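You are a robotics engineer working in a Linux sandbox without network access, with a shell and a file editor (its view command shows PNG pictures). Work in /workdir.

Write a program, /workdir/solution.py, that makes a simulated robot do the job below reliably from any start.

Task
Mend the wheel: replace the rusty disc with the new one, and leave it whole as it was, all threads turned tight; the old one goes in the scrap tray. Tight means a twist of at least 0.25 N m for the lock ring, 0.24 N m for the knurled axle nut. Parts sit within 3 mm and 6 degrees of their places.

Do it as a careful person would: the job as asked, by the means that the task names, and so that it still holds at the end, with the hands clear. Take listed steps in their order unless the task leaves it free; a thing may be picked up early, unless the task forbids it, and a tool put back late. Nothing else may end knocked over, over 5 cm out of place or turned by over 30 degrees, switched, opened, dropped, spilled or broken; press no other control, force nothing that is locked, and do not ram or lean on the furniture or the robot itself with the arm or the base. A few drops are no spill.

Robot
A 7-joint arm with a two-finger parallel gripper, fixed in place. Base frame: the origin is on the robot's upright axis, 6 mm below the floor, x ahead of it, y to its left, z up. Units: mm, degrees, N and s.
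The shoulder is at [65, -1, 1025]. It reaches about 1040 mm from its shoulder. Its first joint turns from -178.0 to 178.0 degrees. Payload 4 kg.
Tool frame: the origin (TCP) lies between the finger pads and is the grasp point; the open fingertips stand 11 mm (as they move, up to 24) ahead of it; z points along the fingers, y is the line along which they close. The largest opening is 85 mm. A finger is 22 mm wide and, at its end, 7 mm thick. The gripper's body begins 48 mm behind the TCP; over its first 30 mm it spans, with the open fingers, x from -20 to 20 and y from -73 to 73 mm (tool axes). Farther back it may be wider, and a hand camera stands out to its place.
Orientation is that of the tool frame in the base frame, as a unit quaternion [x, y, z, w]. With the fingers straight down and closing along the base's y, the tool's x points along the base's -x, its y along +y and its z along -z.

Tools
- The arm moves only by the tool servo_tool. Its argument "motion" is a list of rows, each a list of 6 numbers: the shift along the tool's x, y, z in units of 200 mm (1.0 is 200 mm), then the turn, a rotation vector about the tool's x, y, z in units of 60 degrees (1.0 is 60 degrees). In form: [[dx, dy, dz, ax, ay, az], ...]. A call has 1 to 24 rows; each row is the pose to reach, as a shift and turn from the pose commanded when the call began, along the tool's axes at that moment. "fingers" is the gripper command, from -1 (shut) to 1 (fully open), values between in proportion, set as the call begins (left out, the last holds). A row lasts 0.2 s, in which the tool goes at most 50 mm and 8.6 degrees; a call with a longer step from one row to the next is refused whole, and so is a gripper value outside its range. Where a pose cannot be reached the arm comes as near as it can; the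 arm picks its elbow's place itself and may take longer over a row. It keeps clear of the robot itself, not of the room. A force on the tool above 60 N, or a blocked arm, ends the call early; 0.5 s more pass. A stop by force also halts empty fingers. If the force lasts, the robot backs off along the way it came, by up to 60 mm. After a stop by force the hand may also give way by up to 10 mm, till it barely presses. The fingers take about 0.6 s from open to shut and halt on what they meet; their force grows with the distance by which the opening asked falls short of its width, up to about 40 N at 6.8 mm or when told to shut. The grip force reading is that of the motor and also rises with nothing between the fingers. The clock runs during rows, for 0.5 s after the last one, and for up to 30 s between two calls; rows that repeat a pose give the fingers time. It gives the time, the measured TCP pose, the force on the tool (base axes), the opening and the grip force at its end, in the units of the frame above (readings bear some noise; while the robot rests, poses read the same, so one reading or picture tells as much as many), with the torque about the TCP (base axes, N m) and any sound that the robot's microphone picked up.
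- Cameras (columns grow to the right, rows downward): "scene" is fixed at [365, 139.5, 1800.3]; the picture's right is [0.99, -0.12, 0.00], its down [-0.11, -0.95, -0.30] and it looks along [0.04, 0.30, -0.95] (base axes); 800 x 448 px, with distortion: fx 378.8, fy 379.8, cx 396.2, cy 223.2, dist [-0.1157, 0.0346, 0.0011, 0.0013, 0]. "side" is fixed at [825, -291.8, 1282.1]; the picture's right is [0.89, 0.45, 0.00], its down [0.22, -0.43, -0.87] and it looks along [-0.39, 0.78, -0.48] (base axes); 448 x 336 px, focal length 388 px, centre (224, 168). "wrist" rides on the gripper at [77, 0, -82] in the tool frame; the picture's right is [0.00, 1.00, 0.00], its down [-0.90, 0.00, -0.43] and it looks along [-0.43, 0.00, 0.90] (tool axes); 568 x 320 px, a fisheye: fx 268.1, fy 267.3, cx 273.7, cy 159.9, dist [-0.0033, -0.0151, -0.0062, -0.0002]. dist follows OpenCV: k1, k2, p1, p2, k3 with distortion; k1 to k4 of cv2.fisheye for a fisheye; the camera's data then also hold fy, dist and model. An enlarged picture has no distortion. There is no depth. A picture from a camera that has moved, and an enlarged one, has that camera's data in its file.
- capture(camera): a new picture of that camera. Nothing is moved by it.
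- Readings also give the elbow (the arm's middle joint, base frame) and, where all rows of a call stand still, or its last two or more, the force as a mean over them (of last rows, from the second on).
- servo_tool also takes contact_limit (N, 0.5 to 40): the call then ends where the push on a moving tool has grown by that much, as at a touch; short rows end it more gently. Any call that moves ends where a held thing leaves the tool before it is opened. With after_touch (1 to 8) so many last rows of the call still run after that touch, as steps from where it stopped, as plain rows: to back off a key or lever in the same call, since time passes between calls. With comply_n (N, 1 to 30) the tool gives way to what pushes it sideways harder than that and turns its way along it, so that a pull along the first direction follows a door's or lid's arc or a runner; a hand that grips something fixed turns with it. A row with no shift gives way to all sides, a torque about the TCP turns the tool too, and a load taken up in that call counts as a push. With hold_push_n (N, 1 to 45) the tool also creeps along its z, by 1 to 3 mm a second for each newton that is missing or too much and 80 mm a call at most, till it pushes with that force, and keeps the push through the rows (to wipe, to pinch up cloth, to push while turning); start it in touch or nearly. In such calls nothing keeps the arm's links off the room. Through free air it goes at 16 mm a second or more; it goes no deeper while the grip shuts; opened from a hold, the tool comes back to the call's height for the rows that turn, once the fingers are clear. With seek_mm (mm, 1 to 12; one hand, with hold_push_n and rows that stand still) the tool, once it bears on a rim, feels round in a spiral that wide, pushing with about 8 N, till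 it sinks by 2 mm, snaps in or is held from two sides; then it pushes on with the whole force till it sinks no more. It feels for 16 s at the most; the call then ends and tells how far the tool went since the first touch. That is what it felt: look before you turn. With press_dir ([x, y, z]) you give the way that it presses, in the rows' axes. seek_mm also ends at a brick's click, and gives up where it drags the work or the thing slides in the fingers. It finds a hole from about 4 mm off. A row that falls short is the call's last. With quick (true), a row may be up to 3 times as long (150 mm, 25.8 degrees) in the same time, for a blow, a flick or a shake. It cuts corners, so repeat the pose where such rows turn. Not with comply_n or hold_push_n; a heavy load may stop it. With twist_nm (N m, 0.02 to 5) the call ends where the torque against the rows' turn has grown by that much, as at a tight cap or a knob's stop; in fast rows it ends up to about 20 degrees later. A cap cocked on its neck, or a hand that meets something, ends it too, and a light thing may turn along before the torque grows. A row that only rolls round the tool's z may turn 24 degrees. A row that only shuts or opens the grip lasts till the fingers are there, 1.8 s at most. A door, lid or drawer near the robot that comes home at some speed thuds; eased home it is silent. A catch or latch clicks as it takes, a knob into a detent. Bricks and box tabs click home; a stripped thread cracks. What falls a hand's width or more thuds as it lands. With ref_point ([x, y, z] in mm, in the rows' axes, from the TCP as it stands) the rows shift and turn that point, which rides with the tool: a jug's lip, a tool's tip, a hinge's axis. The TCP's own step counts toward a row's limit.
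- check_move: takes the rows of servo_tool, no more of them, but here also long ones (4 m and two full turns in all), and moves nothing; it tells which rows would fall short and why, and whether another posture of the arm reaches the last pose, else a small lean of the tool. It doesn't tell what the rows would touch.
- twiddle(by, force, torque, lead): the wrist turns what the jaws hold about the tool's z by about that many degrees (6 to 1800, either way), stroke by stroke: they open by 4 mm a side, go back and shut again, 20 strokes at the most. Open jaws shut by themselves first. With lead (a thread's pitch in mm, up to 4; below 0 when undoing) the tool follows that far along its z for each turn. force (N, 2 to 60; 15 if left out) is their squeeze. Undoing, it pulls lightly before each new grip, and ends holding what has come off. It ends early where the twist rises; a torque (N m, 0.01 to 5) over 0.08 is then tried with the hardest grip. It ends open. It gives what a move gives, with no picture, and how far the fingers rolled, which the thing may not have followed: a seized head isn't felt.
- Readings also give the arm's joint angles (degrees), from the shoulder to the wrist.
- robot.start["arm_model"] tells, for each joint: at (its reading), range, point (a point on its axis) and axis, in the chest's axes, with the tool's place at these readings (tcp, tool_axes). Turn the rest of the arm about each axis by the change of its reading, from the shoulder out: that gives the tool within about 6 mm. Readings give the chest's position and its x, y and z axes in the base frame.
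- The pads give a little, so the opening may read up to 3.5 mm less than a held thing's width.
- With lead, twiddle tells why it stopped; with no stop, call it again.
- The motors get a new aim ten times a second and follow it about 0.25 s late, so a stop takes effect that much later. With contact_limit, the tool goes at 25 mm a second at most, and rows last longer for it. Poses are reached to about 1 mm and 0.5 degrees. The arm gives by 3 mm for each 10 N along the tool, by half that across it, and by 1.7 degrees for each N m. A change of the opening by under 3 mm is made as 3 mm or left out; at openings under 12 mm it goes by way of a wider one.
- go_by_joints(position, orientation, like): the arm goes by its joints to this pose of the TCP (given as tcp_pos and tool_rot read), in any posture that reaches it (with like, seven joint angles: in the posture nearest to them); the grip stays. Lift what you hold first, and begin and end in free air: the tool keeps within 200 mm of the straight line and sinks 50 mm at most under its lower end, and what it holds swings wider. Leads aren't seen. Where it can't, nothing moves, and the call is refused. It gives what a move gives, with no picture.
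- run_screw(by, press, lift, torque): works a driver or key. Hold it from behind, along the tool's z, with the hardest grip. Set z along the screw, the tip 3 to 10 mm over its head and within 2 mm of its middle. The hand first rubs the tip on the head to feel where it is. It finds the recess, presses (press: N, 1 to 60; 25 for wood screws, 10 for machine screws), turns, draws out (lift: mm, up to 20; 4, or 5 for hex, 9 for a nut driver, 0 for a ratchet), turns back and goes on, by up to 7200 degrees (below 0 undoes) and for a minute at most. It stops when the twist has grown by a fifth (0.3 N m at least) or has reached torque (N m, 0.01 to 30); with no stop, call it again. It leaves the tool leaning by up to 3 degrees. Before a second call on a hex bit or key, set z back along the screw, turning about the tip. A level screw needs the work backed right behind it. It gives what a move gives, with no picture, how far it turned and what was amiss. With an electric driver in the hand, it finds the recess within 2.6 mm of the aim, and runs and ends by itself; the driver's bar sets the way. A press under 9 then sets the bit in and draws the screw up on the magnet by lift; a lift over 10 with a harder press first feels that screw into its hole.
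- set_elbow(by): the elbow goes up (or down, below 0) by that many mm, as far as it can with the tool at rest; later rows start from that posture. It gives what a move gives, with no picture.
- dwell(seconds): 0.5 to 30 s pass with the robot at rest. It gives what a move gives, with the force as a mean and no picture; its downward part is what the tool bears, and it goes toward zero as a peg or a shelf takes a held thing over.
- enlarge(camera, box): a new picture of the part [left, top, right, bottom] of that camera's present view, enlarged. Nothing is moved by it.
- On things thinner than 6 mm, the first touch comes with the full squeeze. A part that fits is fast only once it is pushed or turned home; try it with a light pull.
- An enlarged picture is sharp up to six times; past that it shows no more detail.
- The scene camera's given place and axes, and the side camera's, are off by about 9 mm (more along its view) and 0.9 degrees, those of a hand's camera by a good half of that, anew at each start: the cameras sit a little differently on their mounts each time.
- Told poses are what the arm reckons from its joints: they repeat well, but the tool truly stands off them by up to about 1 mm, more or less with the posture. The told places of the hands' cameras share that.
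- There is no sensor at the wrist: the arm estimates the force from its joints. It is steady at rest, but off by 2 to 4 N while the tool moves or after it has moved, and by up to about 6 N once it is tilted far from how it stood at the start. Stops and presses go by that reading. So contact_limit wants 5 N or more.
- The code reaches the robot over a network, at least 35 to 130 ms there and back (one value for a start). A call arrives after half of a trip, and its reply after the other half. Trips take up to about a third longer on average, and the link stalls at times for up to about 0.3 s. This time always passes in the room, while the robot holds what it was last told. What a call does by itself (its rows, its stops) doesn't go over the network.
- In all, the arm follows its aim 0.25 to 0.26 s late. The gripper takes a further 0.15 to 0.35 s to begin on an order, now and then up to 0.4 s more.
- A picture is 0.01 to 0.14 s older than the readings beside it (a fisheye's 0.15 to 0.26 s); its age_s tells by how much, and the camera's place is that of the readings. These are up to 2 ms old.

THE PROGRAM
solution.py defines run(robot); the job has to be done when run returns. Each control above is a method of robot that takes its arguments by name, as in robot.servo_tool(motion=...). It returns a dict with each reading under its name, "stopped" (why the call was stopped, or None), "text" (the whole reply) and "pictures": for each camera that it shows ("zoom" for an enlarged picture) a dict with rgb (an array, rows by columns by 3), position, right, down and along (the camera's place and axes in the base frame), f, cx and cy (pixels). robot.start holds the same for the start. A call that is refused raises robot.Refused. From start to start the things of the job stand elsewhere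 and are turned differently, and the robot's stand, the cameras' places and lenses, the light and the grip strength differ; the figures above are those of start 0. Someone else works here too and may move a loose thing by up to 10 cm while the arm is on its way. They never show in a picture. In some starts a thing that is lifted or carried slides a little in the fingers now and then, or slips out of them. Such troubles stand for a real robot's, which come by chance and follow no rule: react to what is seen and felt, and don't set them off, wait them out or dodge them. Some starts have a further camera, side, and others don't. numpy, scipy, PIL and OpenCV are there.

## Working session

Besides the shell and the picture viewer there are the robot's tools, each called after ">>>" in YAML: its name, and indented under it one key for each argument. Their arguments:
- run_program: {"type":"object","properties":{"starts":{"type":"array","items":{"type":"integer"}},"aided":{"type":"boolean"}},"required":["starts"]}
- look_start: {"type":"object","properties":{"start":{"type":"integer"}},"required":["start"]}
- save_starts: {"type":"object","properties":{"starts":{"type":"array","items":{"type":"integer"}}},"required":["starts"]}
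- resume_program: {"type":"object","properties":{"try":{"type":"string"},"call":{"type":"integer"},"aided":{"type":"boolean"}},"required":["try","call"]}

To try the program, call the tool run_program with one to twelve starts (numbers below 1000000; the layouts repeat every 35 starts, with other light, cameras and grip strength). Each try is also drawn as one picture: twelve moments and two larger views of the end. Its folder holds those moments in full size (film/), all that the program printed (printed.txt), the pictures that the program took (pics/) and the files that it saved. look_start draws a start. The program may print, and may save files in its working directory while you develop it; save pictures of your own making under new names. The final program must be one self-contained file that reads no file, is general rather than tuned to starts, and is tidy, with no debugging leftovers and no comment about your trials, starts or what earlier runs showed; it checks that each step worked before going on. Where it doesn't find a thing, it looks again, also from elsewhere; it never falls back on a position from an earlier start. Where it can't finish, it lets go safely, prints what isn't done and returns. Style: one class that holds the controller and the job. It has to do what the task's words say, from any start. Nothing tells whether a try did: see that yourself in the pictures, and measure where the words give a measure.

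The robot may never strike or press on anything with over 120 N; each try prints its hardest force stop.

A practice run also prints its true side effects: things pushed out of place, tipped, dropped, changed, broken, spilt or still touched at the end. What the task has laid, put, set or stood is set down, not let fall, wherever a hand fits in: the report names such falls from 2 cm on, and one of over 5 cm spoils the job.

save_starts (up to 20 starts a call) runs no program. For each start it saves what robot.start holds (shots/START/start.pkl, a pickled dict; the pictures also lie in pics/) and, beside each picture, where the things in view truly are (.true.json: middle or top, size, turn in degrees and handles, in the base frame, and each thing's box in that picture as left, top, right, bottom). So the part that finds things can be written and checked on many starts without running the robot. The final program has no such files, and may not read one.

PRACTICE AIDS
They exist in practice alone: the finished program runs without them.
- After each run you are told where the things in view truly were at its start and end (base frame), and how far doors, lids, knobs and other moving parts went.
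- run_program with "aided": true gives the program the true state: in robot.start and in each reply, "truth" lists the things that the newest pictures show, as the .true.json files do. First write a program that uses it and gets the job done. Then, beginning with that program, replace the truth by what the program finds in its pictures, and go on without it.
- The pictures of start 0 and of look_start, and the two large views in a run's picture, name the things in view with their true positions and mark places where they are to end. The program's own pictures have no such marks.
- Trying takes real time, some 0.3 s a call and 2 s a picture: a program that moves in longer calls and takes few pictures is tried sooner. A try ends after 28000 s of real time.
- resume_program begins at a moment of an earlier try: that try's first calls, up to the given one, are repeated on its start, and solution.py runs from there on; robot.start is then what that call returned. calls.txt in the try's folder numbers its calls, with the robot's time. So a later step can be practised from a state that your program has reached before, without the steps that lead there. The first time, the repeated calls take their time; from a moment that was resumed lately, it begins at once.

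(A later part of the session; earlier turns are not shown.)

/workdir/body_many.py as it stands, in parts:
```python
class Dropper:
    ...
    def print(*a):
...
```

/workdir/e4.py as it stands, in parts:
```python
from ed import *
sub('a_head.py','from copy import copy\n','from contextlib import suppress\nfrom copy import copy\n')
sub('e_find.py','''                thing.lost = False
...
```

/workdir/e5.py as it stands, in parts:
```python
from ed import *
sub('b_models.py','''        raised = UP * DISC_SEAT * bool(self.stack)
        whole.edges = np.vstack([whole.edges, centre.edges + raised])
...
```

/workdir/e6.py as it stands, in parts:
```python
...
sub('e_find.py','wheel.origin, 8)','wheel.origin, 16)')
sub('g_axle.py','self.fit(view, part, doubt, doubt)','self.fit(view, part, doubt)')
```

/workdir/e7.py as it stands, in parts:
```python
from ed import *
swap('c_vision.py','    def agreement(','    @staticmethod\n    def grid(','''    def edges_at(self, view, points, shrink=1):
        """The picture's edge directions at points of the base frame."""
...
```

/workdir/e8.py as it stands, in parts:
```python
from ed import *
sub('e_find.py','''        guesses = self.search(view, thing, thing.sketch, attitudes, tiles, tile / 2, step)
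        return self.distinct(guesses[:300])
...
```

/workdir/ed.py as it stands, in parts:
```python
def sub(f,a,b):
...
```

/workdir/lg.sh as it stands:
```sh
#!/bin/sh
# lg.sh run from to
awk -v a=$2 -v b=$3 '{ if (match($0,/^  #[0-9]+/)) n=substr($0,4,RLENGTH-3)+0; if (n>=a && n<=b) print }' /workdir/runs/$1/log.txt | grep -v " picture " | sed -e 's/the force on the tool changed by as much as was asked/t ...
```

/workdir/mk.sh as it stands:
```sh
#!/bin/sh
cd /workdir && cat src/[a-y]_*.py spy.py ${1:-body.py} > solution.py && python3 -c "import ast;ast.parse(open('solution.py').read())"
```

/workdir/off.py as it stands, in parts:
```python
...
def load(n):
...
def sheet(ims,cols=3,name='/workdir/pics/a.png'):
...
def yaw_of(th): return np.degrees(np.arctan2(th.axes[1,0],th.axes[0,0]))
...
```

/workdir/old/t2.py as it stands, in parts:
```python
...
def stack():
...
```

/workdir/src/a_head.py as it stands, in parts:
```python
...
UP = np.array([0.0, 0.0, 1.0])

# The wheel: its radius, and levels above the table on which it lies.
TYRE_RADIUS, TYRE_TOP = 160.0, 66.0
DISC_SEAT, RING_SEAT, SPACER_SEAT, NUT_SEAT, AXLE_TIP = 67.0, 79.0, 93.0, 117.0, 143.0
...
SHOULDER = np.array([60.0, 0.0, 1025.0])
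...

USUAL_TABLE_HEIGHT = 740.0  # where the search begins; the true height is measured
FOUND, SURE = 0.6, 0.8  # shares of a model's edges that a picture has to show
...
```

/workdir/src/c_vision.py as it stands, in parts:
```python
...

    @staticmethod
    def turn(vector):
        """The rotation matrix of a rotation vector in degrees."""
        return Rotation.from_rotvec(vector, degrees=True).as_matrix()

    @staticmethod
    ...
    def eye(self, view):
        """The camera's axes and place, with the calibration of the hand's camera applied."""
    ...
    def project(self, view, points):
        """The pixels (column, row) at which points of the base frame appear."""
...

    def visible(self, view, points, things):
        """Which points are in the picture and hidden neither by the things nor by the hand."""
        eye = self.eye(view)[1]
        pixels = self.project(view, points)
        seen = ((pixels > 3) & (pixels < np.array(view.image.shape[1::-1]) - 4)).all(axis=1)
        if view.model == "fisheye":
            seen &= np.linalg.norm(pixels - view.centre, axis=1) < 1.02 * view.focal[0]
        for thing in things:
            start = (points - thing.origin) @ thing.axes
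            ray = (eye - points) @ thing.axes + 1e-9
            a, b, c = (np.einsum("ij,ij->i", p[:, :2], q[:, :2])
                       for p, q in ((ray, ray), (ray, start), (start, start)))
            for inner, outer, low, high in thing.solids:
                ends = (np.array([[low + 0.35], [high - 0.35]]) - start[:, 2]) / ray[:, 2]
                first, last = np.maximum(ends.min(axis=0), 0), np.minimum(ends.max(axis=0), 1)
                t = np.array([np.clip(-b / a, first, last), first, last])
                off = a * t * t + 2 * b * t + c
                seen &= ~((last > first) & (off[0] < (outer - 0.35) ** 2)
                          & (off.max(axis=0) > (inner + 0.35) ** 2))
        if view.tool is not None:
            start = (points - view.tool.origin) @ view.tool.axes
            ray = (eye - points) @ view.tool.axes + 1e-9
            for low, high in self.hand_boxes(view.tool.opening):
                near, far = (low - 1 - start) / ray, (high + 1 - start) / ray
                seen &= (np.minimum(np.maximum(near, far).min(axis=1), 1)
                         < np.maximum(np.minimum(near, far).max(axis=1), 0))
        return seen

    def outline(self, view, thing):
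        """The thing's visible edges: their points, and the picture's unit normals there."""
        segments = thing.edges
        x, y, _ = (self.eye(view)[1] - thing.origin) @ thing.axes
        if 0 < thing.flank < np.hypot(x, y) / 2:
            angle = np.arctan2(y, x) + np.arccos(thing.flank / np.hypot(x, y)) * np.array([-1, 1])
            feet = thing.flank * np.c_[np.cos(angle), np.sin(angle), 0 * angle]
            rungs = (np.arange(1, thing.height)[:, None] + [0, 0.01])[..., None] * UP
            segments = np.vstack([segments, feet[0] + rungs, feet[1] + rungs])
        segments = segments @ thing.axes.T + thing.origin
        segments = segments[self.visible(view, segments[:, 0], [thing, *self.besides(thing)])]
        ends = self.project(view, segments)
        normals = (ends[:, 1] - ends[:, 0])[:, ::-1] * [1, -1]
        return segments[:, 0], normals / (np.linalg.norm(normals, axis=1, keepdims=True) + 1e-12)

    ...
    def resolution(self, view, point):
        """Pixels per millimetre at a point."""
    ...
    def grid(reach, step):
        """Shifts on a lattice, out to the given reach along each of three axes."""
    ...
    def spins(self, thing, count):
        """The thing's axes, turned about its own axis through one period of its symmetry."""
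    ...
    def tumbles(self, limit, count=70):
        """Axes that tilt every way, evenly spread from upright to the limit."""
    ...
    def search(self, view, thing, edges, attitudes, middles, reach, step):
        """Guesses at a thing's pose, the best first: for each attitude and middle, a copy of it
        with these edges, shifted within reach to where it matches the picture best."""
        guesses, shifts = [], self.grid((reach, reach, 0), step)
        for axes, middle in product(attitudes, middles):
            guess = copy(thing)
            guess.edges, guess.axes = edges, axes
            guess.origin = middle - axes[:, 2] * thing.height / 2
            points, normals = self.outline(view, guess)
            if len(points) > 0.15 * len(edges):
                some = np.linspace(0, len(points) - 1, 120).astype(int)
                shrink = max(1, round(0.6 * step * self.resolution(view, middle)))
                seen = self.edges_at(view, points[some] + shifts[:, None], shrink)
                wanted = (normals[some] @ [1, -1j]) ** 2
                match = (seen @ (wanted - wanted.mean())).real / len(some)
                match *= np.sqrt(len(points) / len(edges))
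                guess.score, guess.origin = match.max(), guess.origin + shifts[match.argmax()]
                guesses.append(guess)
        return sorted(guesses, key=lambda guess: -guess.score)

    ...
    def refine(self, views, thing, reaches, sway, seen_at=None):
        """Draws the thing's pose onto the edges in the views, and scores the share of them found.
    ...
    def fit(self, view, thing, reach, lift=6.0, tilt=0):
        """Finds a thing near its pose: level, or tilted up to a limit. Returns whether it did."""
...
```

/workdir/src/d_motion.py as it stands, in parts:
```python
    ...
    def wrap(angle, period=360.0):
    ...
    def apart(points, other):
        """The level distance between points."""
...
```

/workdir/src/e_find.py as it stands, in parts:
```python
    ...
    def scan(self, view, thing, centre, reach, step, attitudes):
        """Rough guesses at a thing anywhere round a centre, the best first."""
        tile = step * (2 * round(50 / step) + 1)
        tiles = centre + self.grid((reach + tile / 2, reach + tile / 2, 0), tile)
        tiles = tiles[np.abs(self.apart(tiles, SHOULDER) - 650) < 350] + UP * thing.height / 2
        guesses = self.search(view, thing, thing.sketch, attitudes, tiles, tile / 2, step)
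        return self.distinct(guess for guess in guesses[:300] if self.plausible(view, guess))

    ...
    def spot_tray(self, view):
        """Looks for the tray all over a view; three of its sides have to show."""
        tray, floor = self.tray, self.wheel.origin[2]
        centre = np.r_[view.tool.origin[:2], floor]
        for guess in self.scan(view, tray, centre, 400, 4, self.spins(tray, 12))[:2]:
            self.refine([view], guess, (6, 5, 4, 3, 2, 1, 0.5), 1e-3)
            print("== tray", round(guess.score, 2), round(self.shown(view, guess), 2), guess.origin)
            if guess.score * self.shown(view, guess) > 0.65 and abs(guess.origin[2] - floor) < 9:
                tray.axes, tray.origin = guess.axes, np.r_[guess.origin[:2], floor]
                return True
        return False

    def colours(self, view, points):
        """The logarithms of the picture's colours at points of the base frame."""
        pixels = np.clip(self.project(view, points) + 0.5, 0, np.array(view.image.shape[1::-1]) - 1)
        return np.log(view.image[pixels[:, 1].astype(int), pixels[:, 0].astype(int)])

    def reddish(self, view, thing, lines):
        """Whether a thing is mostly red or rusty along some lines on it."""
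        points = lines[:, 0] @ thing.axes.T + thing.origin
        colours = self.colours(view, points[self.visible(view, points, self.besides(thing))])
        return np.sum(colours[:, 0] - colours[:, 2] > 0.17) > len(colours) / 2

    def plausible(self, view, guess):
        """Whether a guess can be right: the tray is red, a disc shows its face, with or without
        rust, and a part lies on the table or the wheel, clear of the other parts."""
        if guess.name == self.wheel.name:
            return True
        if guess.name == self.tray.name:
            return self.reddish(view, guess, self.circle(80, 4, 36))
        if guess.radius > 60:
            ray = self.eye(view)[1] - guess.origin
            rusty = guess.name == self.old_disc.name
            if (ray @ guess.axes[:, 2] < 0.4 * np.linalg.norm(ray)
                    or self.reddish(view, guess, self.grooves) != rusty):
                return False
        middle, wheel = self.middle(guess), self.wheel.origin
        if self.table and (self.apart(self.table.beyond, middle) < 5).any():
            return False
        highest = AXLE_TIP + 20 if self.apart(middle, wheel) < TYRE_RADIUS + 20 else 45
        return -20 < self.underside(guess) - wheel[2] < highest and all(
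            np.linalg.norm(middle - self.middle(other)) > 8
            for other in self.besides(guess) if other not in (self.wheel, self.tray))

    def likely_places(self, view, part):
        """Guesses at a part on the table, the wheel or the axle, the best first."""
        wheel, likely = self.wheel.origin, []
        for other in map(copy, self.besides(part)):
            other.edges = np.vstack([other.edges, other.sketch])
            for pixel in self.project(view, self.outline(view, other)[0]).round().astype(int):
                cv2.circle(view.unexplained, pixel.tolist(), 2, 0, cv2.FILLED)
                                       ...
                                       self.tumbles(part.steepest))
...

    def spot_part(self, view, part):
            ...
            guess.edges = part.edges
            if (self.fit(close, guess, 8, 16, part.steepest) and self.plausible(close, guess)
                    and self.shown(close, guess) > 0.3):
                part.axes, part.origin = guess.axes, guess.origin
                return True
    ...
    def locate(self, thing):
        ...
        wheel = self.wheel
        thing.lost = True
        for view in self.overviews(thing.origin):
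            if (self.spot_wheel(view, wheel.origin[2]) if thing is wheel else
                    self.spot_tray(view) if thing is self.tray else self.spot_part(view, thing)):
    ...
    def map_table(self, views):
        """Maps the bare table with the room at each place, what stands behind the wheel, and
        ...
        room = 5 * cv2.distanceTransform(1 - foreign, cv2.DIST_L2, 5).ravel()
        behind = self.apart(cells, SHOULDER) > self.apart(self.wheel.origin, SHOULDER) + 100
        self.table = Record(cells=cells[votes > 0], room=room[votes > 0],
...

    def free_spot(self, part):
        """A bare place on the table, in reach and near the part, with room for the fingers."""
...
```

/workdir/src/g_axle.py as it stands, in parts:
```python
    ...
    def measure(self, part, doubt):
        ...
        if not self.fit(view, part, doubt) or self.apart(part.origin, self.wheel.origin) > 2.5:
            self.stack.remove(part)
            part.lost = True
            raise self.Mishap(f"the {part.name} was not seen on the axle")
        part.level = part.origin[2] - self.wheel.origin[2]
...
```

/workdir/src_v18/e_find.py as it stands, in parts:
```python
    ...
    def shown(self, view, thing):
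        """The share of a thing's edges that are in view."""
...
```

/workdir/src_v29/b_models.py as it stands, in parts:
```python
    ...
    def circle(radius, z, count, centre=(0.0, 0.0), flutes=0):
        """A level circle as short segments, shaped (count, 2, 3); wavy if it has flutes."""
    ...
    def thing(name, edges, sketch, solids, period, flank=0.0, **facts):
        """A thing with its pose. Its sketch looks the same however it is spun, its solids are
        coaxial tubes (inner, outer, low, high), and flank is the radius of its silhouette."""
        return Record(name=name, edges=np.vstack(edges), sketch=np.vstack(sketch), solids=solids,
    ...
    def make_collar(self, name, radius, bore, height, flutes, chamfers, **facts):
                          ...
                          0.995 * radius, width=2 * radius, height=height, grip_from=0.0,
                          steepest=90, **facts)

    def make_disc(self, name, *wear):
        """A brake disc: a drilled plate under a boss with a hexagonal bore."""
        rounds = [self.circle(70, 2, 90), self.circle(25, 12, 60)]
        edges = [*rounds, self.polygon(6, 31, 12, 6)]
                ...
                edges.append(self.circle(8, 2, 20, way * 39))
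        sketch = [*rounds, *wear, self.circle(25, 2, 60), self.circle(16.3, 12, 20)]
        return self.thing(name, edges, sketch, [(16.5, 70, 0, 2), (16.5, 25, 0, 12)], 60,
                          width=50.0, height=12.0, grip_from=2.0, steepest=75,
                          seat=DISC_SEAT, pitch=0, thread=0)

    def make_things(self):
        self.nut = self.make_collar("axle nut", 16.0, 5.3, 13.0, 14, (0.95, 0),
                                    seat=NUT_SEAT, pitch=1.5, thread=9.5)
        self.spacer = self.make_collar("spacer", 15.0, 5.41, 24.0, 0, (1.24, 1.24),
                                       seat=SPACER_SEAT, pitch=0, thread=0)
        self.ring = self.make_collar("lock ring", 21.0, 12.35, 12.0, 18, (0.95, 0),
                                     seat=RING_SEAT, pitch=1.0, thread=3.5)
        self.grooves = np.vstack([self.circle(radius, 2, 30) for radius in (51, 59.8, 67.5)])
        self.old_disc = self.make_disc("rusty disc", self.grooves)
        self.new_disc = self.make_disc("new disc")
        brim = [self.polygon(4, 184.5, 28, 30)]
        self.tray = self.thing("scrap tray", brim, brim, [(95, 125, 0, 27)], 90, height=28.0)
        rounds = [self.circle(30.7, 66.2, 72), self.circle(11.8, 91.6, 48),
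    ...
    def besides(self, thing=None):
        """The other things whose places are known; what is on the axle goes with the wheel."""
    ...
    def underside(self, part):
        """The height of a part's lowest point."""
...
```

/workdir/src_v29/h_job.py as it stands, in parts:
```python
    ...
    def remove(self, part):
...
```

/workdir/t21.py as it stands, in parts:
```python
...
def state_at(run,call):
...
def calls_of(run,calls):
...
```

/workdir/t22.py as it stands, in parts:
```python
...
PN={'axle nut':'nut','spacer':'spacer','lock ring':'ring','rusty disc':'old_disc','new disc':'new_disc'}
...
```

```bash
cd /workdir && python3 - <<'E'
from ed import *
sub('e_find.py','''        thing.lost = True
        for view in''','''        thing.lost = True
        self.stack = [part for part in self.stack if part is not thing]
        for view in''')
sub('g_axle.py','''            self.stack.remove(part)
            part.lost = True
''','''            part.lost = True
''')
s=open('src/e_find.py').read()
i=s.index('        for guess in self.scan(view, tray'); j=s.index('    def colours(')
s=s[:i]+'''        for guess in self.scan(view, tray, centre, 400, 4, self.spins(tray, 12))[:2]:
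            fits = []
            for shift in self.grid((16, 16, 0), 8):
                fits.append(copy(guess))
                fits[-1].origin = guess.origin + shift
                self.refine([view], fits[-1], (6, 5, 4, 3, 2, 1, 0.5), 1e-3)
            best = max(fits, key=lambda fit: fit.score - 0.01 * abs(fit.origin[2] - floor))
            print("== tray", round(best.score, 2), round(self.shown(view, best), 2), best.origin)
            if (best.score > 0.88 and self.shown(view, best) > 0.65
                    and abs(best.origin[2] - floor) < 9 and self.plausible(view, best)):
                tray.axes, tray.origin = best.axes, np.r_[best.origin[:2], floor]
                return True
        return False

'''+s[j:]
i=s.index('    def reddish('); j=s.index('    def plausible(')
s=s[:i]+'''    def redness(self, view, thing, lines):
        """By how much red outweighs green and blue along some lines on a thing."""
        points = lines[:, 0] @ thing.axes.T + thing.origin
        colours = self.colours(view, points[self.visible(view, points, self.besides(thing))])
        return np.median(colours[:, :1] - colours[:, 1:], axis=0) if len(colours) else (0, 0)

'''+s[j:]
s=s.replace('return self.reddish(view, guess, self.circle(80, 4, 36))','return self.redness(view, guess, self.circle(80, 4, 36))[0] > 0.25')
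s=s.replace('or self.reddish(view, guess, self.grooves) != rusty):','or (self.redness(view, guess, self.grooves)[1] > 0.17) != rusty):')
open('src/e_find.py','w').write(s)
E
cat > t28.py <<'E'
import os; os.environ['OMP_NUM_THREADS']=os.environ['OPENBLAS_NUM_THREADS']='1'
from t22 import *
from multiprocessing import Pool
cv2.setNumThreads(1)
def one(run):
    log=open(f'runs/{run}/log.txt').read(); out=[]
    W=[int(a) for a in re.findall(r'#(\d+) picture \d+ wrist\n== tray',log)]
    for c in W:
        m,v,_=state_at(run,c)
        if m.tray.origin is None: continue
        true=m.tray.origin; sh=m.shown(v,m.tray); red=m.redness(v,m.tray,m.circle(80,4,36))[0]; tab=m.redness(v,m.tray,m.circle(160,0,36))[0]
        m.tray.lost=True; m.tray.axes=np.eye(3); ok=m.spot_tray(v)
        out.append((run,c,sh,red,tab,ok,m.apart(m.tray.origin,true)))
    return out
runs=[f.split('/')[1] for f in sorted(glob.glob('runs/01[7-9]*')+glob.glob('runs/02[49]*')+glob.glob('runs/03*')) if os.path.exists(f+'/state.pkl')]
with Pool(2) as p: R=sum(p.map(one,runs),[])
A=np.array([r[2:] for r in R],float); full=A[:,0]>0.7
print(len(A),'full',full.sum(),'found',A[full,3].mean(),'red min',A[full,1].min(),'table max',A[:,2].max(),'err',np.percentile(A[A[:,3]>0,4],[50,90,100]))
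for r in R:
    if (r[2]>0.7 and not r[5]) or r[6]>4: print(r[:2],np.array(r[2:],float))
E
time python3 t28.py
```

```text
80 full 71 found 0.8873239436619719 red min 0.22014546394348145 table max 0.11653876304626465 err [ 1.08  2.15 10.12]
('019_start0', 61) [0.97 0.23 0.05 0.   0.  ]
('029_start43', 63) [1.   0.22 0.01 0.   0.  ]
('029_start43', 386) [0.88 0.22 0.01 0.   0.  ]
('030_start45', 63) [1.   0.23 0.06 0.   0.  ]
('030_start49', 63) [1.   0.24 0.04 0.   0.  ]
('031_start57', 63) [1.   0.25 0.06 0.   0.  ]
('031_start59', 269) [0.88 0.29 0.08 1.   4.81]
('031_start60', 63) [1.   0.24 0.07 0.   0.  ]
('031_start64', 217) [ 0.73  0.32  0.12  1.   10.12]
('031_start67', 63) [1.   0.24 0.04 0.   0.  ]
real	2m12.751s
user	4m7.999s
sys	0m0.285s
```

```bash
cd /workdir && ./lg.sh 031_start67 108 340 | grep -E "truth knur|Trying|fit axle nut 0\.[6-9]|== pose" | cut -c1-90 | head -40; echo ...; ./lg.sh 031_start67 628 680 | grep -E "truth knur|Trying|fit axle nut 0\.[6-9]|== pose" | cut -c1-90 | head -12
```

```text
 truth knurled axle nut [600.0, 290.0, 889.0] 117.0 0
 truth knurled axle nut [600.0, 291.0, 911.0] 117.0 0
== pose 1.2 [425.88 415.74 775.36] -11 0
 truth knurled axle nut [563.0, 316.0, 825.0] 72.0 0
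Trying again: the axle nut slipped out of the fingers.
== fit axle nut 0.66 [708.04 293.56 761.16] 72.6 201
== fit axle nut 0.7 [664.59 424.31 750.32] 73.2 210
== fit axle nut 0.81 [476.47 216.68 753.01] 89.2 210
== pose 900.8 [476.47 216.68 770.79] 24 0
Trying again: the axle nut is not where it was.
== fit axle nut 0.6 [650.97 421.82 755.79] 42.1 210
== fit axle nut 0.82 [474.8 219.53 750.38] 89.3 210
== pose 973.0 [474.8 219.53 769.14] 99 0
Trying again: the axle nut is not where it was.
== fit axle nut 0.7 [738.62 523.12 775.79] 33.3 210
== pose 72.7 [727.89 516.57 788.36] 31 45
== fit axle nut 0.69 [749.95 531. 773.64] 84.6 210
== pose 134.9 [741.41 528.55 789.04] 196 -30
== fit axle nut 0.72 [747.42 529.83 767.78] 131.6 210
== pose 123.7 [736.66 523.34 780.35] 31 45
== fit axle nut 0.71 [751.22 531.11 765.08] 92.7 210
== fit axle nut 0.75 [753.26 526.38 788.62] 91.7 210
Trying again: the fingers missed the axle nut.
== pose 108.4 [744.72 523.92 804.02] 196 -30
Trying again: the axle nut is not where it was.
...
== fit axle nut 0.74 [426.56 416.45 756.75] 0.1 210
== fit axle nut 0.73 [426.54 416.46 756.71] 0.0 9
 truth knurled axle nut [429.0, 480.0, 756.0] -75.0 0
Trying again: the axle nut is not where it was.
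== fit axle nut 0.77 [428.55 480.07 758.38] 9.8 210
== pose 4.9 [431.55 479.8 778.26] 175 5
== fit axle nut 0.84 [429.14 480.1 757. ] 0.2 0
== fit axle nut 0.84 [429.11 480.1 757.05] 0.0 0
== pose 0.0 [429.11 480.1 776.33] 52 0
== fit axle nut 0.84 [429.47 480.25 756.85] 0.0 0
== fit axle nut 0.84 [429.47 480.25 756.85] 0.0 0
== fit axle nut 0.87 [429.65 480.31 756.5 ] 0.3 0
```

```bash
cd /workdir && sed -i 's/36))\[0\] > 0.25/36))[0] > 0.15/' src/e_find.py && awk '/^  #11[3-9] |^  #1[2-9][0-9] /{p=1} /^  #19[8-9] /{p=0} p' runs/031_start67/log.txt | grep -E "picture .* wrist|likely" | sed -e 's/array//g; s/[][()]//g; s/\., */ /g' | cut -c1-110 | head -12; grep -B1 -E "fit axle nut (0.81 \[476|0.7 \[738)" runs/031_start67/log.txt | grep picture;  ./lg.sh 031_start67 340 460 | grep -E "truth knur|fit axle nut 0\.[6-9]" | head -4
```

```text
  #119 picture 34 wrist
== likely 0.47, 772 545 748 0.44, 764 501 770 0.39, 566 266 879 0.39, 730 558 770 0.38, 870 87 750.
  #126 picture 39 wrist
== likely 0.53, 571 330 879 0.39, 785 48 769 0.37, 646 320 863 0.36, 792 34 748 0.35, 568 367 822.
  #133 picture 44 wrist
== likely 0.43, 559 309 863 0.41, 548 265 839 0.37, 460 220 759 0.32, 625 285 879 0.31, 531 240 759.
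  #140 picture 49 wrist
== likely 0.44, 566 303 864 0.43, 736 571 759 0.39, 751 528 770 0.37, 714 306 744 0.33, 554 260 838.
  #147 picture 54 wrist
== likely 0.48, 578 316 864 0.41, 808 8 769 0.33, 657 314 839 0.33, 555 278 836 0.32, 638 381 742.
  #154 picture 59 wrist
== likely 0.53, 758 540 759 0.44, 553 318 879 0.39, 773 508 759 0.39, 733 558 770 0.38, 782 43 769.
  #194 picture 88 zoom
  #291 picture 150 zoom
== fit axle nut 0.66 [711.58 295.85 751.76] 107.4 200
== fit axle nut 0.71 [564.53 315.62 826.2 ] 8.0 210
== fit axle nut 0.79 [563.74 315.83 825.71] 0.2 210
== fit axle nut 0.78 [563.75 315.81 825.75] 0.0 9
```

```bash
cd /workdir && python3 pv.py 031_start67:126,127,194,291 && python3 -c "
import cv2; im=cv2.imread('pics/a.png'); cv2.imwrite('pics/a.png',cv2.resize(im,None,fx=.8,fy=.8,interpolation=cv2.INTER_AREA))"
```

```text
(no output)
```

View /workdir/pics/a.png

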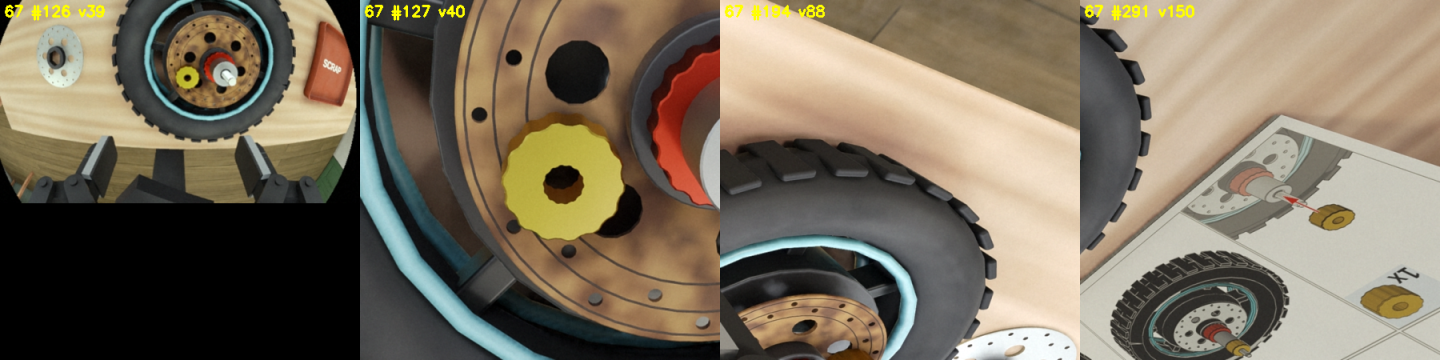

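```bash
cd /workdir && cat > t29.py <<'E'
# colours of the parts in all views that show them
import os; os.environ['OMP_NUM_THREADS']=os.environ['OPENBLAS_NUM_THREADS']='1'
from t22 import *
from multiprocessing import Pool
cv2.setNumThreads(1)
def one(run):
    log=open(f'runs/{run}/log.txt').read(); out=[]
    W=[(int(a),b) for a,b in re.findall(r'#(\d+) picture \d+ zoom\n== fit (axle nut|spacer|lock ring) 0.[6-9].*\n(?!== level)',log)][::3]
    W+=[(c,{v:k for k,v in PN.items()}[n]) for r,c,n in EP if r==run]
    for c,n in W:
        m,v,cam=state_at(run,c); th=getattr(m,PN[n])
        if th.origin is None or m.shown(v,th)<0.3: continue
        out.append((n,cam,*m.redness(v,th,m.circle(0.8*th.radius,th.height/2,24)),run,c))
    return out
EP=pickle.load(open('ep.pkl','rb'))
runs=[f.split('/')[1] for f in sorted(glob.glob('runs/01[7-9]*')+glob.glob('runs/02[0-49]*')+glob.glob('runs/03*')) if os.path.exists(f+'/state.pkl')]
with Pool(2) as p: R=sum(p.map(one,runs),[])
for n in ('axle nut','spacer','lock ring'):
  for cam in ('zoom','wrist'):
    A=np.array([r[2:4] for r in R if r[:2]==(n,cam)]); print(n,cam,len(A),'RG',np.percentile(A[:,0],[0,2,50,98,100]),'RB',np.percentile(A[:,1],[0,2,50,98,100]))
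E
time python3 t29.py
```

```text
axle nut zoom 213 RG [-0.04  0.02  0.1   0.17  0.19] RB [0.02 0.22 0.68 0.95 1.02]
axle nut wrist 24 RG [0.01 0.02 0.09 0.24 0.24] RB [0.3  0.3  0.67 0.82 0.85]
spacer zoom 109 RG [-0.05 -0.04  0.01  0.08  0.1 ] RB [-0.06 -0.05  0.02  0.18  0.22]
spacer wrist 19 RG [-0.04 -0.04  0.01  0.03  0.04] RB [-0.02 -0.02  0.03  0.07  0.07]
lock ring zoom 94 RG [0.09 0.21 0.63 0.81 0.85] RB [0.14 0.2  0.82 1.11 1.26]
lock ring wrist 10 RG [0.36 0.39 0.62 0.72 0.74] RB [0.35 0.41 0.77 0.99 1.02]
real	0m7.589s
user	0m12.710s
sys	0m0.591s
```

```bash
cd /workdir && python3 - <<'E'
from ed import *
sub('a_head.py','''USUAL_TABLE_HEIGHT =''','''# Tints: the least and the most by which red outweighs green and blue, on a logarithmic scale.
RED = (0.15, 0.1), (2, 2)
OCHRE = (-2, 0.17), (0.45, 2)
GREY = (-2, -2), (0.15, 0.25)
STEEL = (-2, -2), (0.15, 0.17)

USUAL_TABLE_HEIGHT =''')
sub('b_models.py','''coaxial tubes (inner, outer, low, high), and flank is the radius of its silhouette."""''','''coaxial tubes (inner, outer, low, high), flank is the radius of its silhouette, and its
        tint shows along its skin."""''')
sub('b_models.py','''                          steepest=90, **facts)''','''                          skin=self.circle(0.8 * radius, height / 2, 24), steepest=90, **facts)''')
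sub('b_models.py','''    def make_disc(self, name, *wear):
        """A brake disc: a drilled plate under a boss with a hexagonal bore."""
''','''    def make_disc(self, name, worn):
        """A brake disc: a drilled plate under a boss with a hexagonal bore."""
        grooves = [self.circle(radius, 2, 30) for radius in (51, 59.8, 67.5)]
''')
sub('b_models.py','[*rounds, *wear, self.circle(25, 2, 60)','[*rounds, *grooves * worn, self.circle(25, 2, 60)')
sub('b_models.py','''                          seat=DISC_SEAT, pitch=0, thread=0)''','''                          skin=np.vstack(grooves), tint=OCHRE if worn else STEEL,
                          seat=DISC_SEAT, pitch=0, thread=0)''')
sub('b_models.py','seat=NUT_SEAT,','tint=OCHRE, seat=NUT_SEAT,')
sub('b_models.py','seat=SPACER_SEAT,','tint=GREY, seat=SPACER_SEAT,')
sub('b_models.py','seat=RING_SEAT,','tint=RED, seat=RING_SEAT,')
sub('b_models.py','''        self.grooves = np.vstack([self.circle(radius, 2, 30) for radius in (51, 59.8, 67.5)])
''','')
sub('b_models.py','"rusty disc", self.grooves)','"rusty disc", worn=True)')
sub('b_models.py','make_disc("new disc")','make_disc("new disc", worn=False)')
sub('b_models.py','90, height=28.0)','''90, height=28.0,
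                               skin=self.circle(80, 4, 36), tint=RED)''')
s=open('src/e_find.py').read()
i=s.index('    def redness('); j=s.index('    def likely_places(')
s=s[:i]+'''    def has_tint(self, view, thing):
        """Whether the view shows a thing's colour at its place."""
        points = thing.skin[:, 0] @ thing.axes.T + thing.origin
        colours = self.colours(view, points[self.visible(view, points, self.besides(thing))])
        excess, (least, most) = colours[:, :1] - colours[:, 1:], thing.tint
        return np.sum(((least < excess) & (excess < most)).all(axis=1)) > len(colours) / 2

    def can_lie(self, part):
        """Whether a part can rest so: on the table, the wheel or the axle, and inside nothing."""
        middle, floor = self.middle(part), self.wheel.origin[2]
        off = self.apart(middle, self.wheel.origin)
        if part.radius < 60 and (self.apart(self.table.beyond, middle) < 5).any():
            return False
        if TYRE_BORE < off < TYRE_RADIUS - 4 and middle[2] < floor + TYRE_TOP - 21:
            return False
        support = AXLE_TIP if off < 25 else RING_SEAT if off < TYRE_RADIUS + 20 else 28
        return -20 < self.underside(part) - floor < support + 18 and all(
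            np.linalg.norm(middle - self.middle(other)) > 8
            for other in self.besides(part) if other not in (self.wheel, self.tray))

    def plausible(self, view, guess):
        """Whether a guess can be right, by its colour and place; a disc has to show its face."""
        if guess.name == self.wheel.name:
            return True
        if guess.name == self.tray.name:
            return self.has_tint(view, guess)
        ray = self.eye(view)[1] - guess.origin
        facing = guess.radius < 60 or ray @ guess.axes[:, 2] > 0.4 * np.linalg.norm(ray)
        return facing and self.can_lie(guess) and self.has_tint(view, guess)

'''+s[j:]
a=s.index('        behind = self.apart(cells, SHOULDER) >'); b=s.index('    def free_spot(')
s=s[:a]+'''        behind = self.apart(cells, SHOULDER) - self.apart(self.wheel.origin, SHOULDER)
        beyond = (cv2.blur(100 * foreign, (15, 15)).ravel() > 60) | ((behind > 160) & (room < 50))
        self.table = Record(cells=cells[votes > 0], room=room[votes > 0],
                            tall=cells[(behind > 100) & (room == 5)], beyond=cells[beyond])

'''+s[b:]
open('src/e_find.py','w').write(s)
sub('a_head.py','TYRE_RADIUS, TYRE_TOP = 160.0, 66.0','TYRE_BORE, TYRE_RADIUS, TYRE_TOP = 100.0, 160.0, 66.0')
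sub('a_head.py','its radius, and levels',"the tyre's radii, and levels")
E
cat > t23.py <<'E'
import os; os.environ['OMP_NUM_THREADS']=os.environ['OPENBLAS_NUM_THREADS']='1'
from t22 import *
from multiprocessing import Pool
from functools import lru_cache
cv2.setNumThreads(1)
@lru_cache(None)
def table(run):
    log=open(f'runs/{run}/log.txt').read()
    W=[int(a) for a in re.findall(r'#(\d+) picture \d+ wrist',log.split('== cal')[0])][-3:]
    m,_,_=state_at(run,calls_of(run,'0-90')[-1]); m.map_table([state_at(run,c)[1] for c in W]); return m.table
def one(e):
    run,c,n=e; m,v,cam=state_at(run,c); th=getattr(m,n); true=m.middle(th); m.table=table(run); pl=m.plausible(v,th); th.lost=True
    if th in m.stack: m.stack.remove(th)
    t=time.process_time(); L=m.likely_places(v,th); t=time.process_time()-t
    d=[np.linalg.norm(m.project(v,m.middle(g))-m.project(v,true))/m.resolution(v,true) for g in L]
    r=[k for k,x in enumerate(d) if x<8 and np.linalg.norm(m.middle(L[k])-true)<30]
    return e,th.true_tilt,(r[0] if r else -1),pl,t
E=pickle.load(open('ep.pkl','rb'))+[('031_start67',c,'nut') for c in (119,126,133,140,147,154)]+[('024_start42',131,'nut')]
with Pool(2) as p: R=p.map(one,E,1)
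from itertools import groupby
for k,g in groupby(R,key=lambda r:(r[0][0],r[0][2],r[1])):
    g=list(g)
    if any(r[2] for r in g): print(*k,' '.join(f'{r[0][1]}:{r[2]}'+'!'*(not r[3]) for r in g))
print('top1',np.mean([r[2]==0 for r in R]),'top4',np.mean([0<=r[2]<4 for r in R]),'time',np.mean([r[4] for r in R]))
E
./final.sh; time python3 t23.py
```

```text
unused run
unused __init__
1322 lines
Still running in the background as job /tmp/bash_jobs.1000/7df03c0d418f (pid 7303).
```

```bash
cat /tmp/bash_jobs.1000/7df03c0d418f/stdout; tail -4 /tmp/bash_jobs.1000/7df03c0d418f/stderr
```

```text
unused run
unused __init__
1322 lines
019_start4 old_disc 17 219:0 226:0 234:0 248:-1 258:-1 267:0 273:0 280:0
020_start14 old_disc 68 295:0! 302:-1! 310:0 317:0 324:-1! 331:-1! 345:1! 360:0
020_start15 spacer 90 528:0 535:0 543:0 586:-1
020_start16 spacer 90 168:1 175:1 183:0 197:4 211:0 218:0 225:0 369:-1 376:1
020_start17 nut 141 136:0 143:0 153:0 160:-1 168:0 175:-1 182:0 189:0 203:0
020_start21 nut 142 129:1 136:0 159:0 231:0
020_start22 nut 180 483:-1 490:-1 513:-1
031_start67 nut 0 119:-1 126:-1 133:-1 140:-1 147:-1 154:-1
top1 0.75 top4 0.8020833333333334 time 15.407170423583338

real	12m36.057s
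user	21m47.849s
sys	3m1.541s
```

```bash
cd /workdir && cat > t30.py <<'E'
exec(open('t23.py').read().split('def one')[0])
ims=[]
for run,c,n in (('031_start67',126,'nut'),('031_start67',133,'nut'),('020_start22',483,'nut')):
    m,v,cam=state_at(run,c); th=getattr(m,n); true=m.middle(th); m.table=table(run); th.lost=True
    s0=m.search(v,th,th.sketch,[th.axes],[true],3,2.5)[0].score; v.fields={}
    L=m.likely_places(v,th)
    s1=m.search(v,th,th.sketch,[th.axes],[true],3,2.5)[0].score
    G=m.scan(v,th,m.wheel.origin+UP*TYRE_TOP,100,2.5,m.tumbles(90,30))
    print(true,'unmasked %.2f masked %.2f'%(s0,s1),[(round(float(g.score),2),m.middle(g).round().tolist()) for g in G[:4]],'|',[(round(float(g.score),2),m.middle(g).round().tolist()) for g in L[:2]])
    p=m.project(v,true); im=v.rgb[:,:,::-1].copy(); im[v.unexplained==0]//=3
    ims.append(cv2.resize(cv2.getRectSubPix(im,(100,100),tuple(map(float,p))),(300,300),interpolation=cv2.INTER_NEAREST))
sheet(ims,3)
E
python3 t30.py
```

```text
[563. 316. 825.] unmasked 0.81 masked 0.72 [(0.38, [542.0, 275.0, 822.0]), (0.31, [540.0, 292.0, 822.0]), (0.3, [635.0, 342.0, 822.0]), (0.3, [668.0, 160.0, 822.0])] | [(0.47, [846.0, 113.0, 748.0]), (0.37, [787.0, 32.0, 749.0])]
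[563. 316. 825.] unmasked 0.76 masked 0.66 [(0.35, [545.0, 272.0, 822.0]), (0.27, [652.0, 305.0, 822.0]), (0.25, [548.0, 265.0, 822.0]), (0.23, [660.0, 265.0, 822.0])] | [(0.42, [546.0, 273.0, 839.0]), (0.32, [441.0, 548.0, 748.0])]
[367. 397. 817.] unmasked 0.55 masked 0.46 [(0.32, [526.0, 404.0, 814.0]), (0.29, [493.0, 306.0, 814.0]), (0.28, [230.0, 379.0, 814.0]), (0.28, [460.0, 449.0, 814.0])] | [(0.39, [378.0, 415.0, 856.0]), (0.37, [622.0, 141.0, 760.0])]
```

View /workdir/pics/a.png

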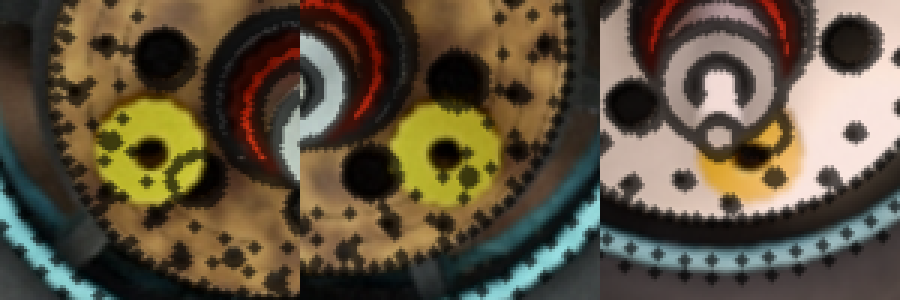

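```bash
cd /workdir && python3 - <<'E'
from ed import *
s=open('src/c_vision.py').read()
i=s.index('    def visible('); j=s.index('        for thing in things:\n            start'); k=s.index('        if view.tool is not None:\n            start')
head,loop=s[i:j],s[j:k]
new='''    @staticmethod
    def unhidden(eye, points, things):
        """Which points the things do not hide from an eye."""
        seen = np.ones(len(points), bool)
'''+loop+'''        return seen

'''+head.replace('        seen = ((pixels > 3)','        seen = self.unhidden(eye, points, things)\n        seen &= ((pixels > 3)')
s=s[:i]+new+s[k:]
open('src/c_vision.py','w').write(s)
sub('c_vision.py','''    def outline(self, view, thing):
        """The thing's visible edges: their points, and the picture's unit normals there."""
        segments = thing.edges
        x, y, _ = (self.eye(view)[1] - thing.origin) @ thing.axes
''','''    def outline(self, view, thing, alone=False):
        """The thing's visible edges, or those that it would show if it were alone: their points,
        and the picture's unit normals there."""
        segments, eye = thing.edges, self.eye(view)[1]
        x, y, _ = (eye - thing.origin) @ thing.axes
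''')
sub('c_vision.py','''        segments = segments[self.visible(view, segments[:, 0], [thing, *self.besides(thing)])]
''','''        segments = segments[self.unhidden(eye, segments[:, 0], [thing])]
        if not alone:
            segments = segments[self.visible(view, segments[:, 0], self.besides(thing))]
''')
sub('c_vision.py','points, normals = self.outline(view, guess)','points, normals = self.outline(view, guess, alone=reach > 2 * thing.radius)')
sub('e_find.py','''        guesses = self.search(view, thing, thing.sketch, attitudes, tiles, tile / 2, step)
''','''        probes = self.grid((1, 1, 0), 1) * max(tile / 3, thing.radius)
        tiles = [middle for middle in tiles
                 if self.visible(view, middle + probes, self.besides(thing)).any()]
        guesses = self.search(view, thing, thing.sketch, attitudes, tiles, tile / 2, step)
''')
sub('e_find.py','''        return facing and self.can_lie(guess) and self.has_tint(view, guess)
''','''        return (facing and self.can_lie(guess) and self.has_tint(view, guess)
                and self.shown(view, guess) > 0.3)
''')
sub('e_find.py','''            if (self.fit(close, guess, 8, 16, part.steepest) and self.plausible(close, guess)
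                    and self.shown(close, guess) > 0.3):
''','''            if self.fit(close, guess, 8, 16, part.steepest) and self.plausible(close, guess):
''')
sub('e_find.py','''"""Whether a guess can be right, by its colour and place; a disc has to show its face."""''','''"""Whether a guess can be right, by its colour, its place and what shows of it."""''')
E
./final.sh; python3 t30.py; (python3 t23.py > o1.txt 2>&1 &) ; sleep 450; cat o1.txt
```

```text
unused run
unused __init__
1335 lines
[563. 316. 825.] unmasked 0.81 masked 0.72 [(0.8, [562.0, 315.0, 822.0]), (0.38, [542.0, 275.0, 822.0]), (0.31, [540.0, 292.0, 822.0]), (0.3, [635.0, 342.0, 822.0])] | [(0.69, [566.0, 319.0, 838.0]), (0.49, [834.0, 121.0, 759.0])]
[563. 316. 825.] unmasked 0.76 masked 0.66 [(0.64, [565.0, 318.0, 822.0]), (0.35, [545.0, 272.0, 822.0]), (0.28, [565.0, 220.0, 822.0]), (0.28, [600.0, 235.0, 822.0])] | [(0.63, [564.0, 313.0, 838.0]), (0.42, [546.0, 273.0, 839.0])]
[367. 397. 817.] unmasked 0.55 masked 0.46 [(0.56, [366.0, 394.0, 814.0]), (0.32, [526.0, 404.0, 814.0]), (0.29, [493.0, 306.0, 814.0]), (0.28, [230.0, 379.0, 814.0])] | [(0.57, [366.0, 392.0, 814.0]), (0.43, [378.0, 416.0, 856.0])]
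```

```bash
cd /workdir && for i in $(seq 57); do grep -q top1 o1.txt && break; sleep 10; done; cat o1.txt
```

```text
019_start4 old_disc 17 219:0 226:0 234:0 248:-1 258:-1 267:0 273:0 280:0
020_start14 old_disc 68 295:0! 302:-1! 310:0 317:0 324:-1! 331:-1! 345:1! 360:0
020_start15 spacer 90 528:0 535:0 543:0 586:-1
020_start16 spacer 90 168:0 175:0 183:0 197:-1 211:0 218:0 225:0 369:5 376:1
020_start17 nut 141 136:0 143:0 153:0 160:-1 168:0 175:-1 182:0 189:0 203:0
top1 0.875 top4 0.8958333333333334 time 17.12558167979167
```

```bash
cd /workdir && sed -i 's/red=m.redness(v,m.tray,m.circle(80,4,36))\[0\]; tab=m.redness(v,m.tray,m.circle(160,0,36))\[0\]/red=m.has_tint(v,m.tray); tab=0/' t28.py && cat > t31.py <<'E'
exec(open('t25.py').read().split('def one')[0])
for run in ('019_start12','030_start47','030_start55','029_start44','024_start41','020_start20','023_start33'):
    log=open(f'runs/{run}/log.txt').read()
    W=[int(a) for a in re.findall(r'#(\d+) picture \d+ wrist',log.split('== cal')[0])][-3:]
    m,_,_=state_at(run,calls_of(run,'0-90')[-1]); views=[state_at(run,c)[1] for c in W]
    true=m.tray.origin; yaw=yaw_of(m.tray); print(run,[(round(m.shown(v,m.tray),2),int(m.has_tint(v,m.tray))) for v in views],end=' '); m.tray.origin=None; m.tray.axes=np.eye(3)
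    G=sorted([g for v in views for g in m.scan(v,m.tray,m.wheel.origin,480,4,m.spins(m.tray,9))],key=lambda g:-g.score)
    print([(round(float(g.score),2),round(m.apart(g.origin,true)),round(m.wrap(yaw_of(g)-yaw,90))) for g in G[:3]])
E
python3 t31.py; python3 t28.py
```

```text
019_start12 [(0.41, 1), (0.97, 1), (0.0, 0)] [(0.84, 29, -3), (0.59, 46, -3), (0.37, 150, -3)]
030_start47 [(0.29, 1), (0.97, 1), (0.0, 0)] [(0.84, 31, -3), (0.55, 335, -3), (0.47, 33, -3)]
030_start55 [(0.27, 1), (0.99, 1), (0.0, 0)] [(0.85, 32, -5), (0.53, 354, 15), (0.53, 368, 5)]
029_start44 [(0.24, 1), (0.57, 1), (0.0, 0)] [(0.58, 38, -4), (0.51, 38, -4), (0.43, 129, -4)]
024_start41 [(0.36, 1), (0.44, 1), (0.0, 0)] [(0.48, 33, 0), (0.41, 39, 0), (0.22, 111, -40)]
020_start20 [(0.17, 1), (0.98, 1), (0.0, 0)] [(0.82, 32, -5), (0.43, 137, 5), (0.31, 15, 5)]
023_start33 [(0.34, 1), (0.86, 1), (0.0, 0)] [(0.64, 26, -5), (0.5, 5, -5), (0.4, 351, -25)]
80 full 71 found 1.0 red min 1.0 table max 0.0 err [ 1.04  2.05 10.12]
('031_start59', 269) [0.88 1.   0.   1.   4.81]
('031_start64', 217) [ 0.73  1.    0.    1.   10.12]
```

```bash
cd /workdir && sed -i 's/self.grid((16, 16, 0), 8)/self.grid((32, 32, 0), 8)/' src/e_find.py && ./mk.sh body_drop.py
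```

```text
(no output)
```

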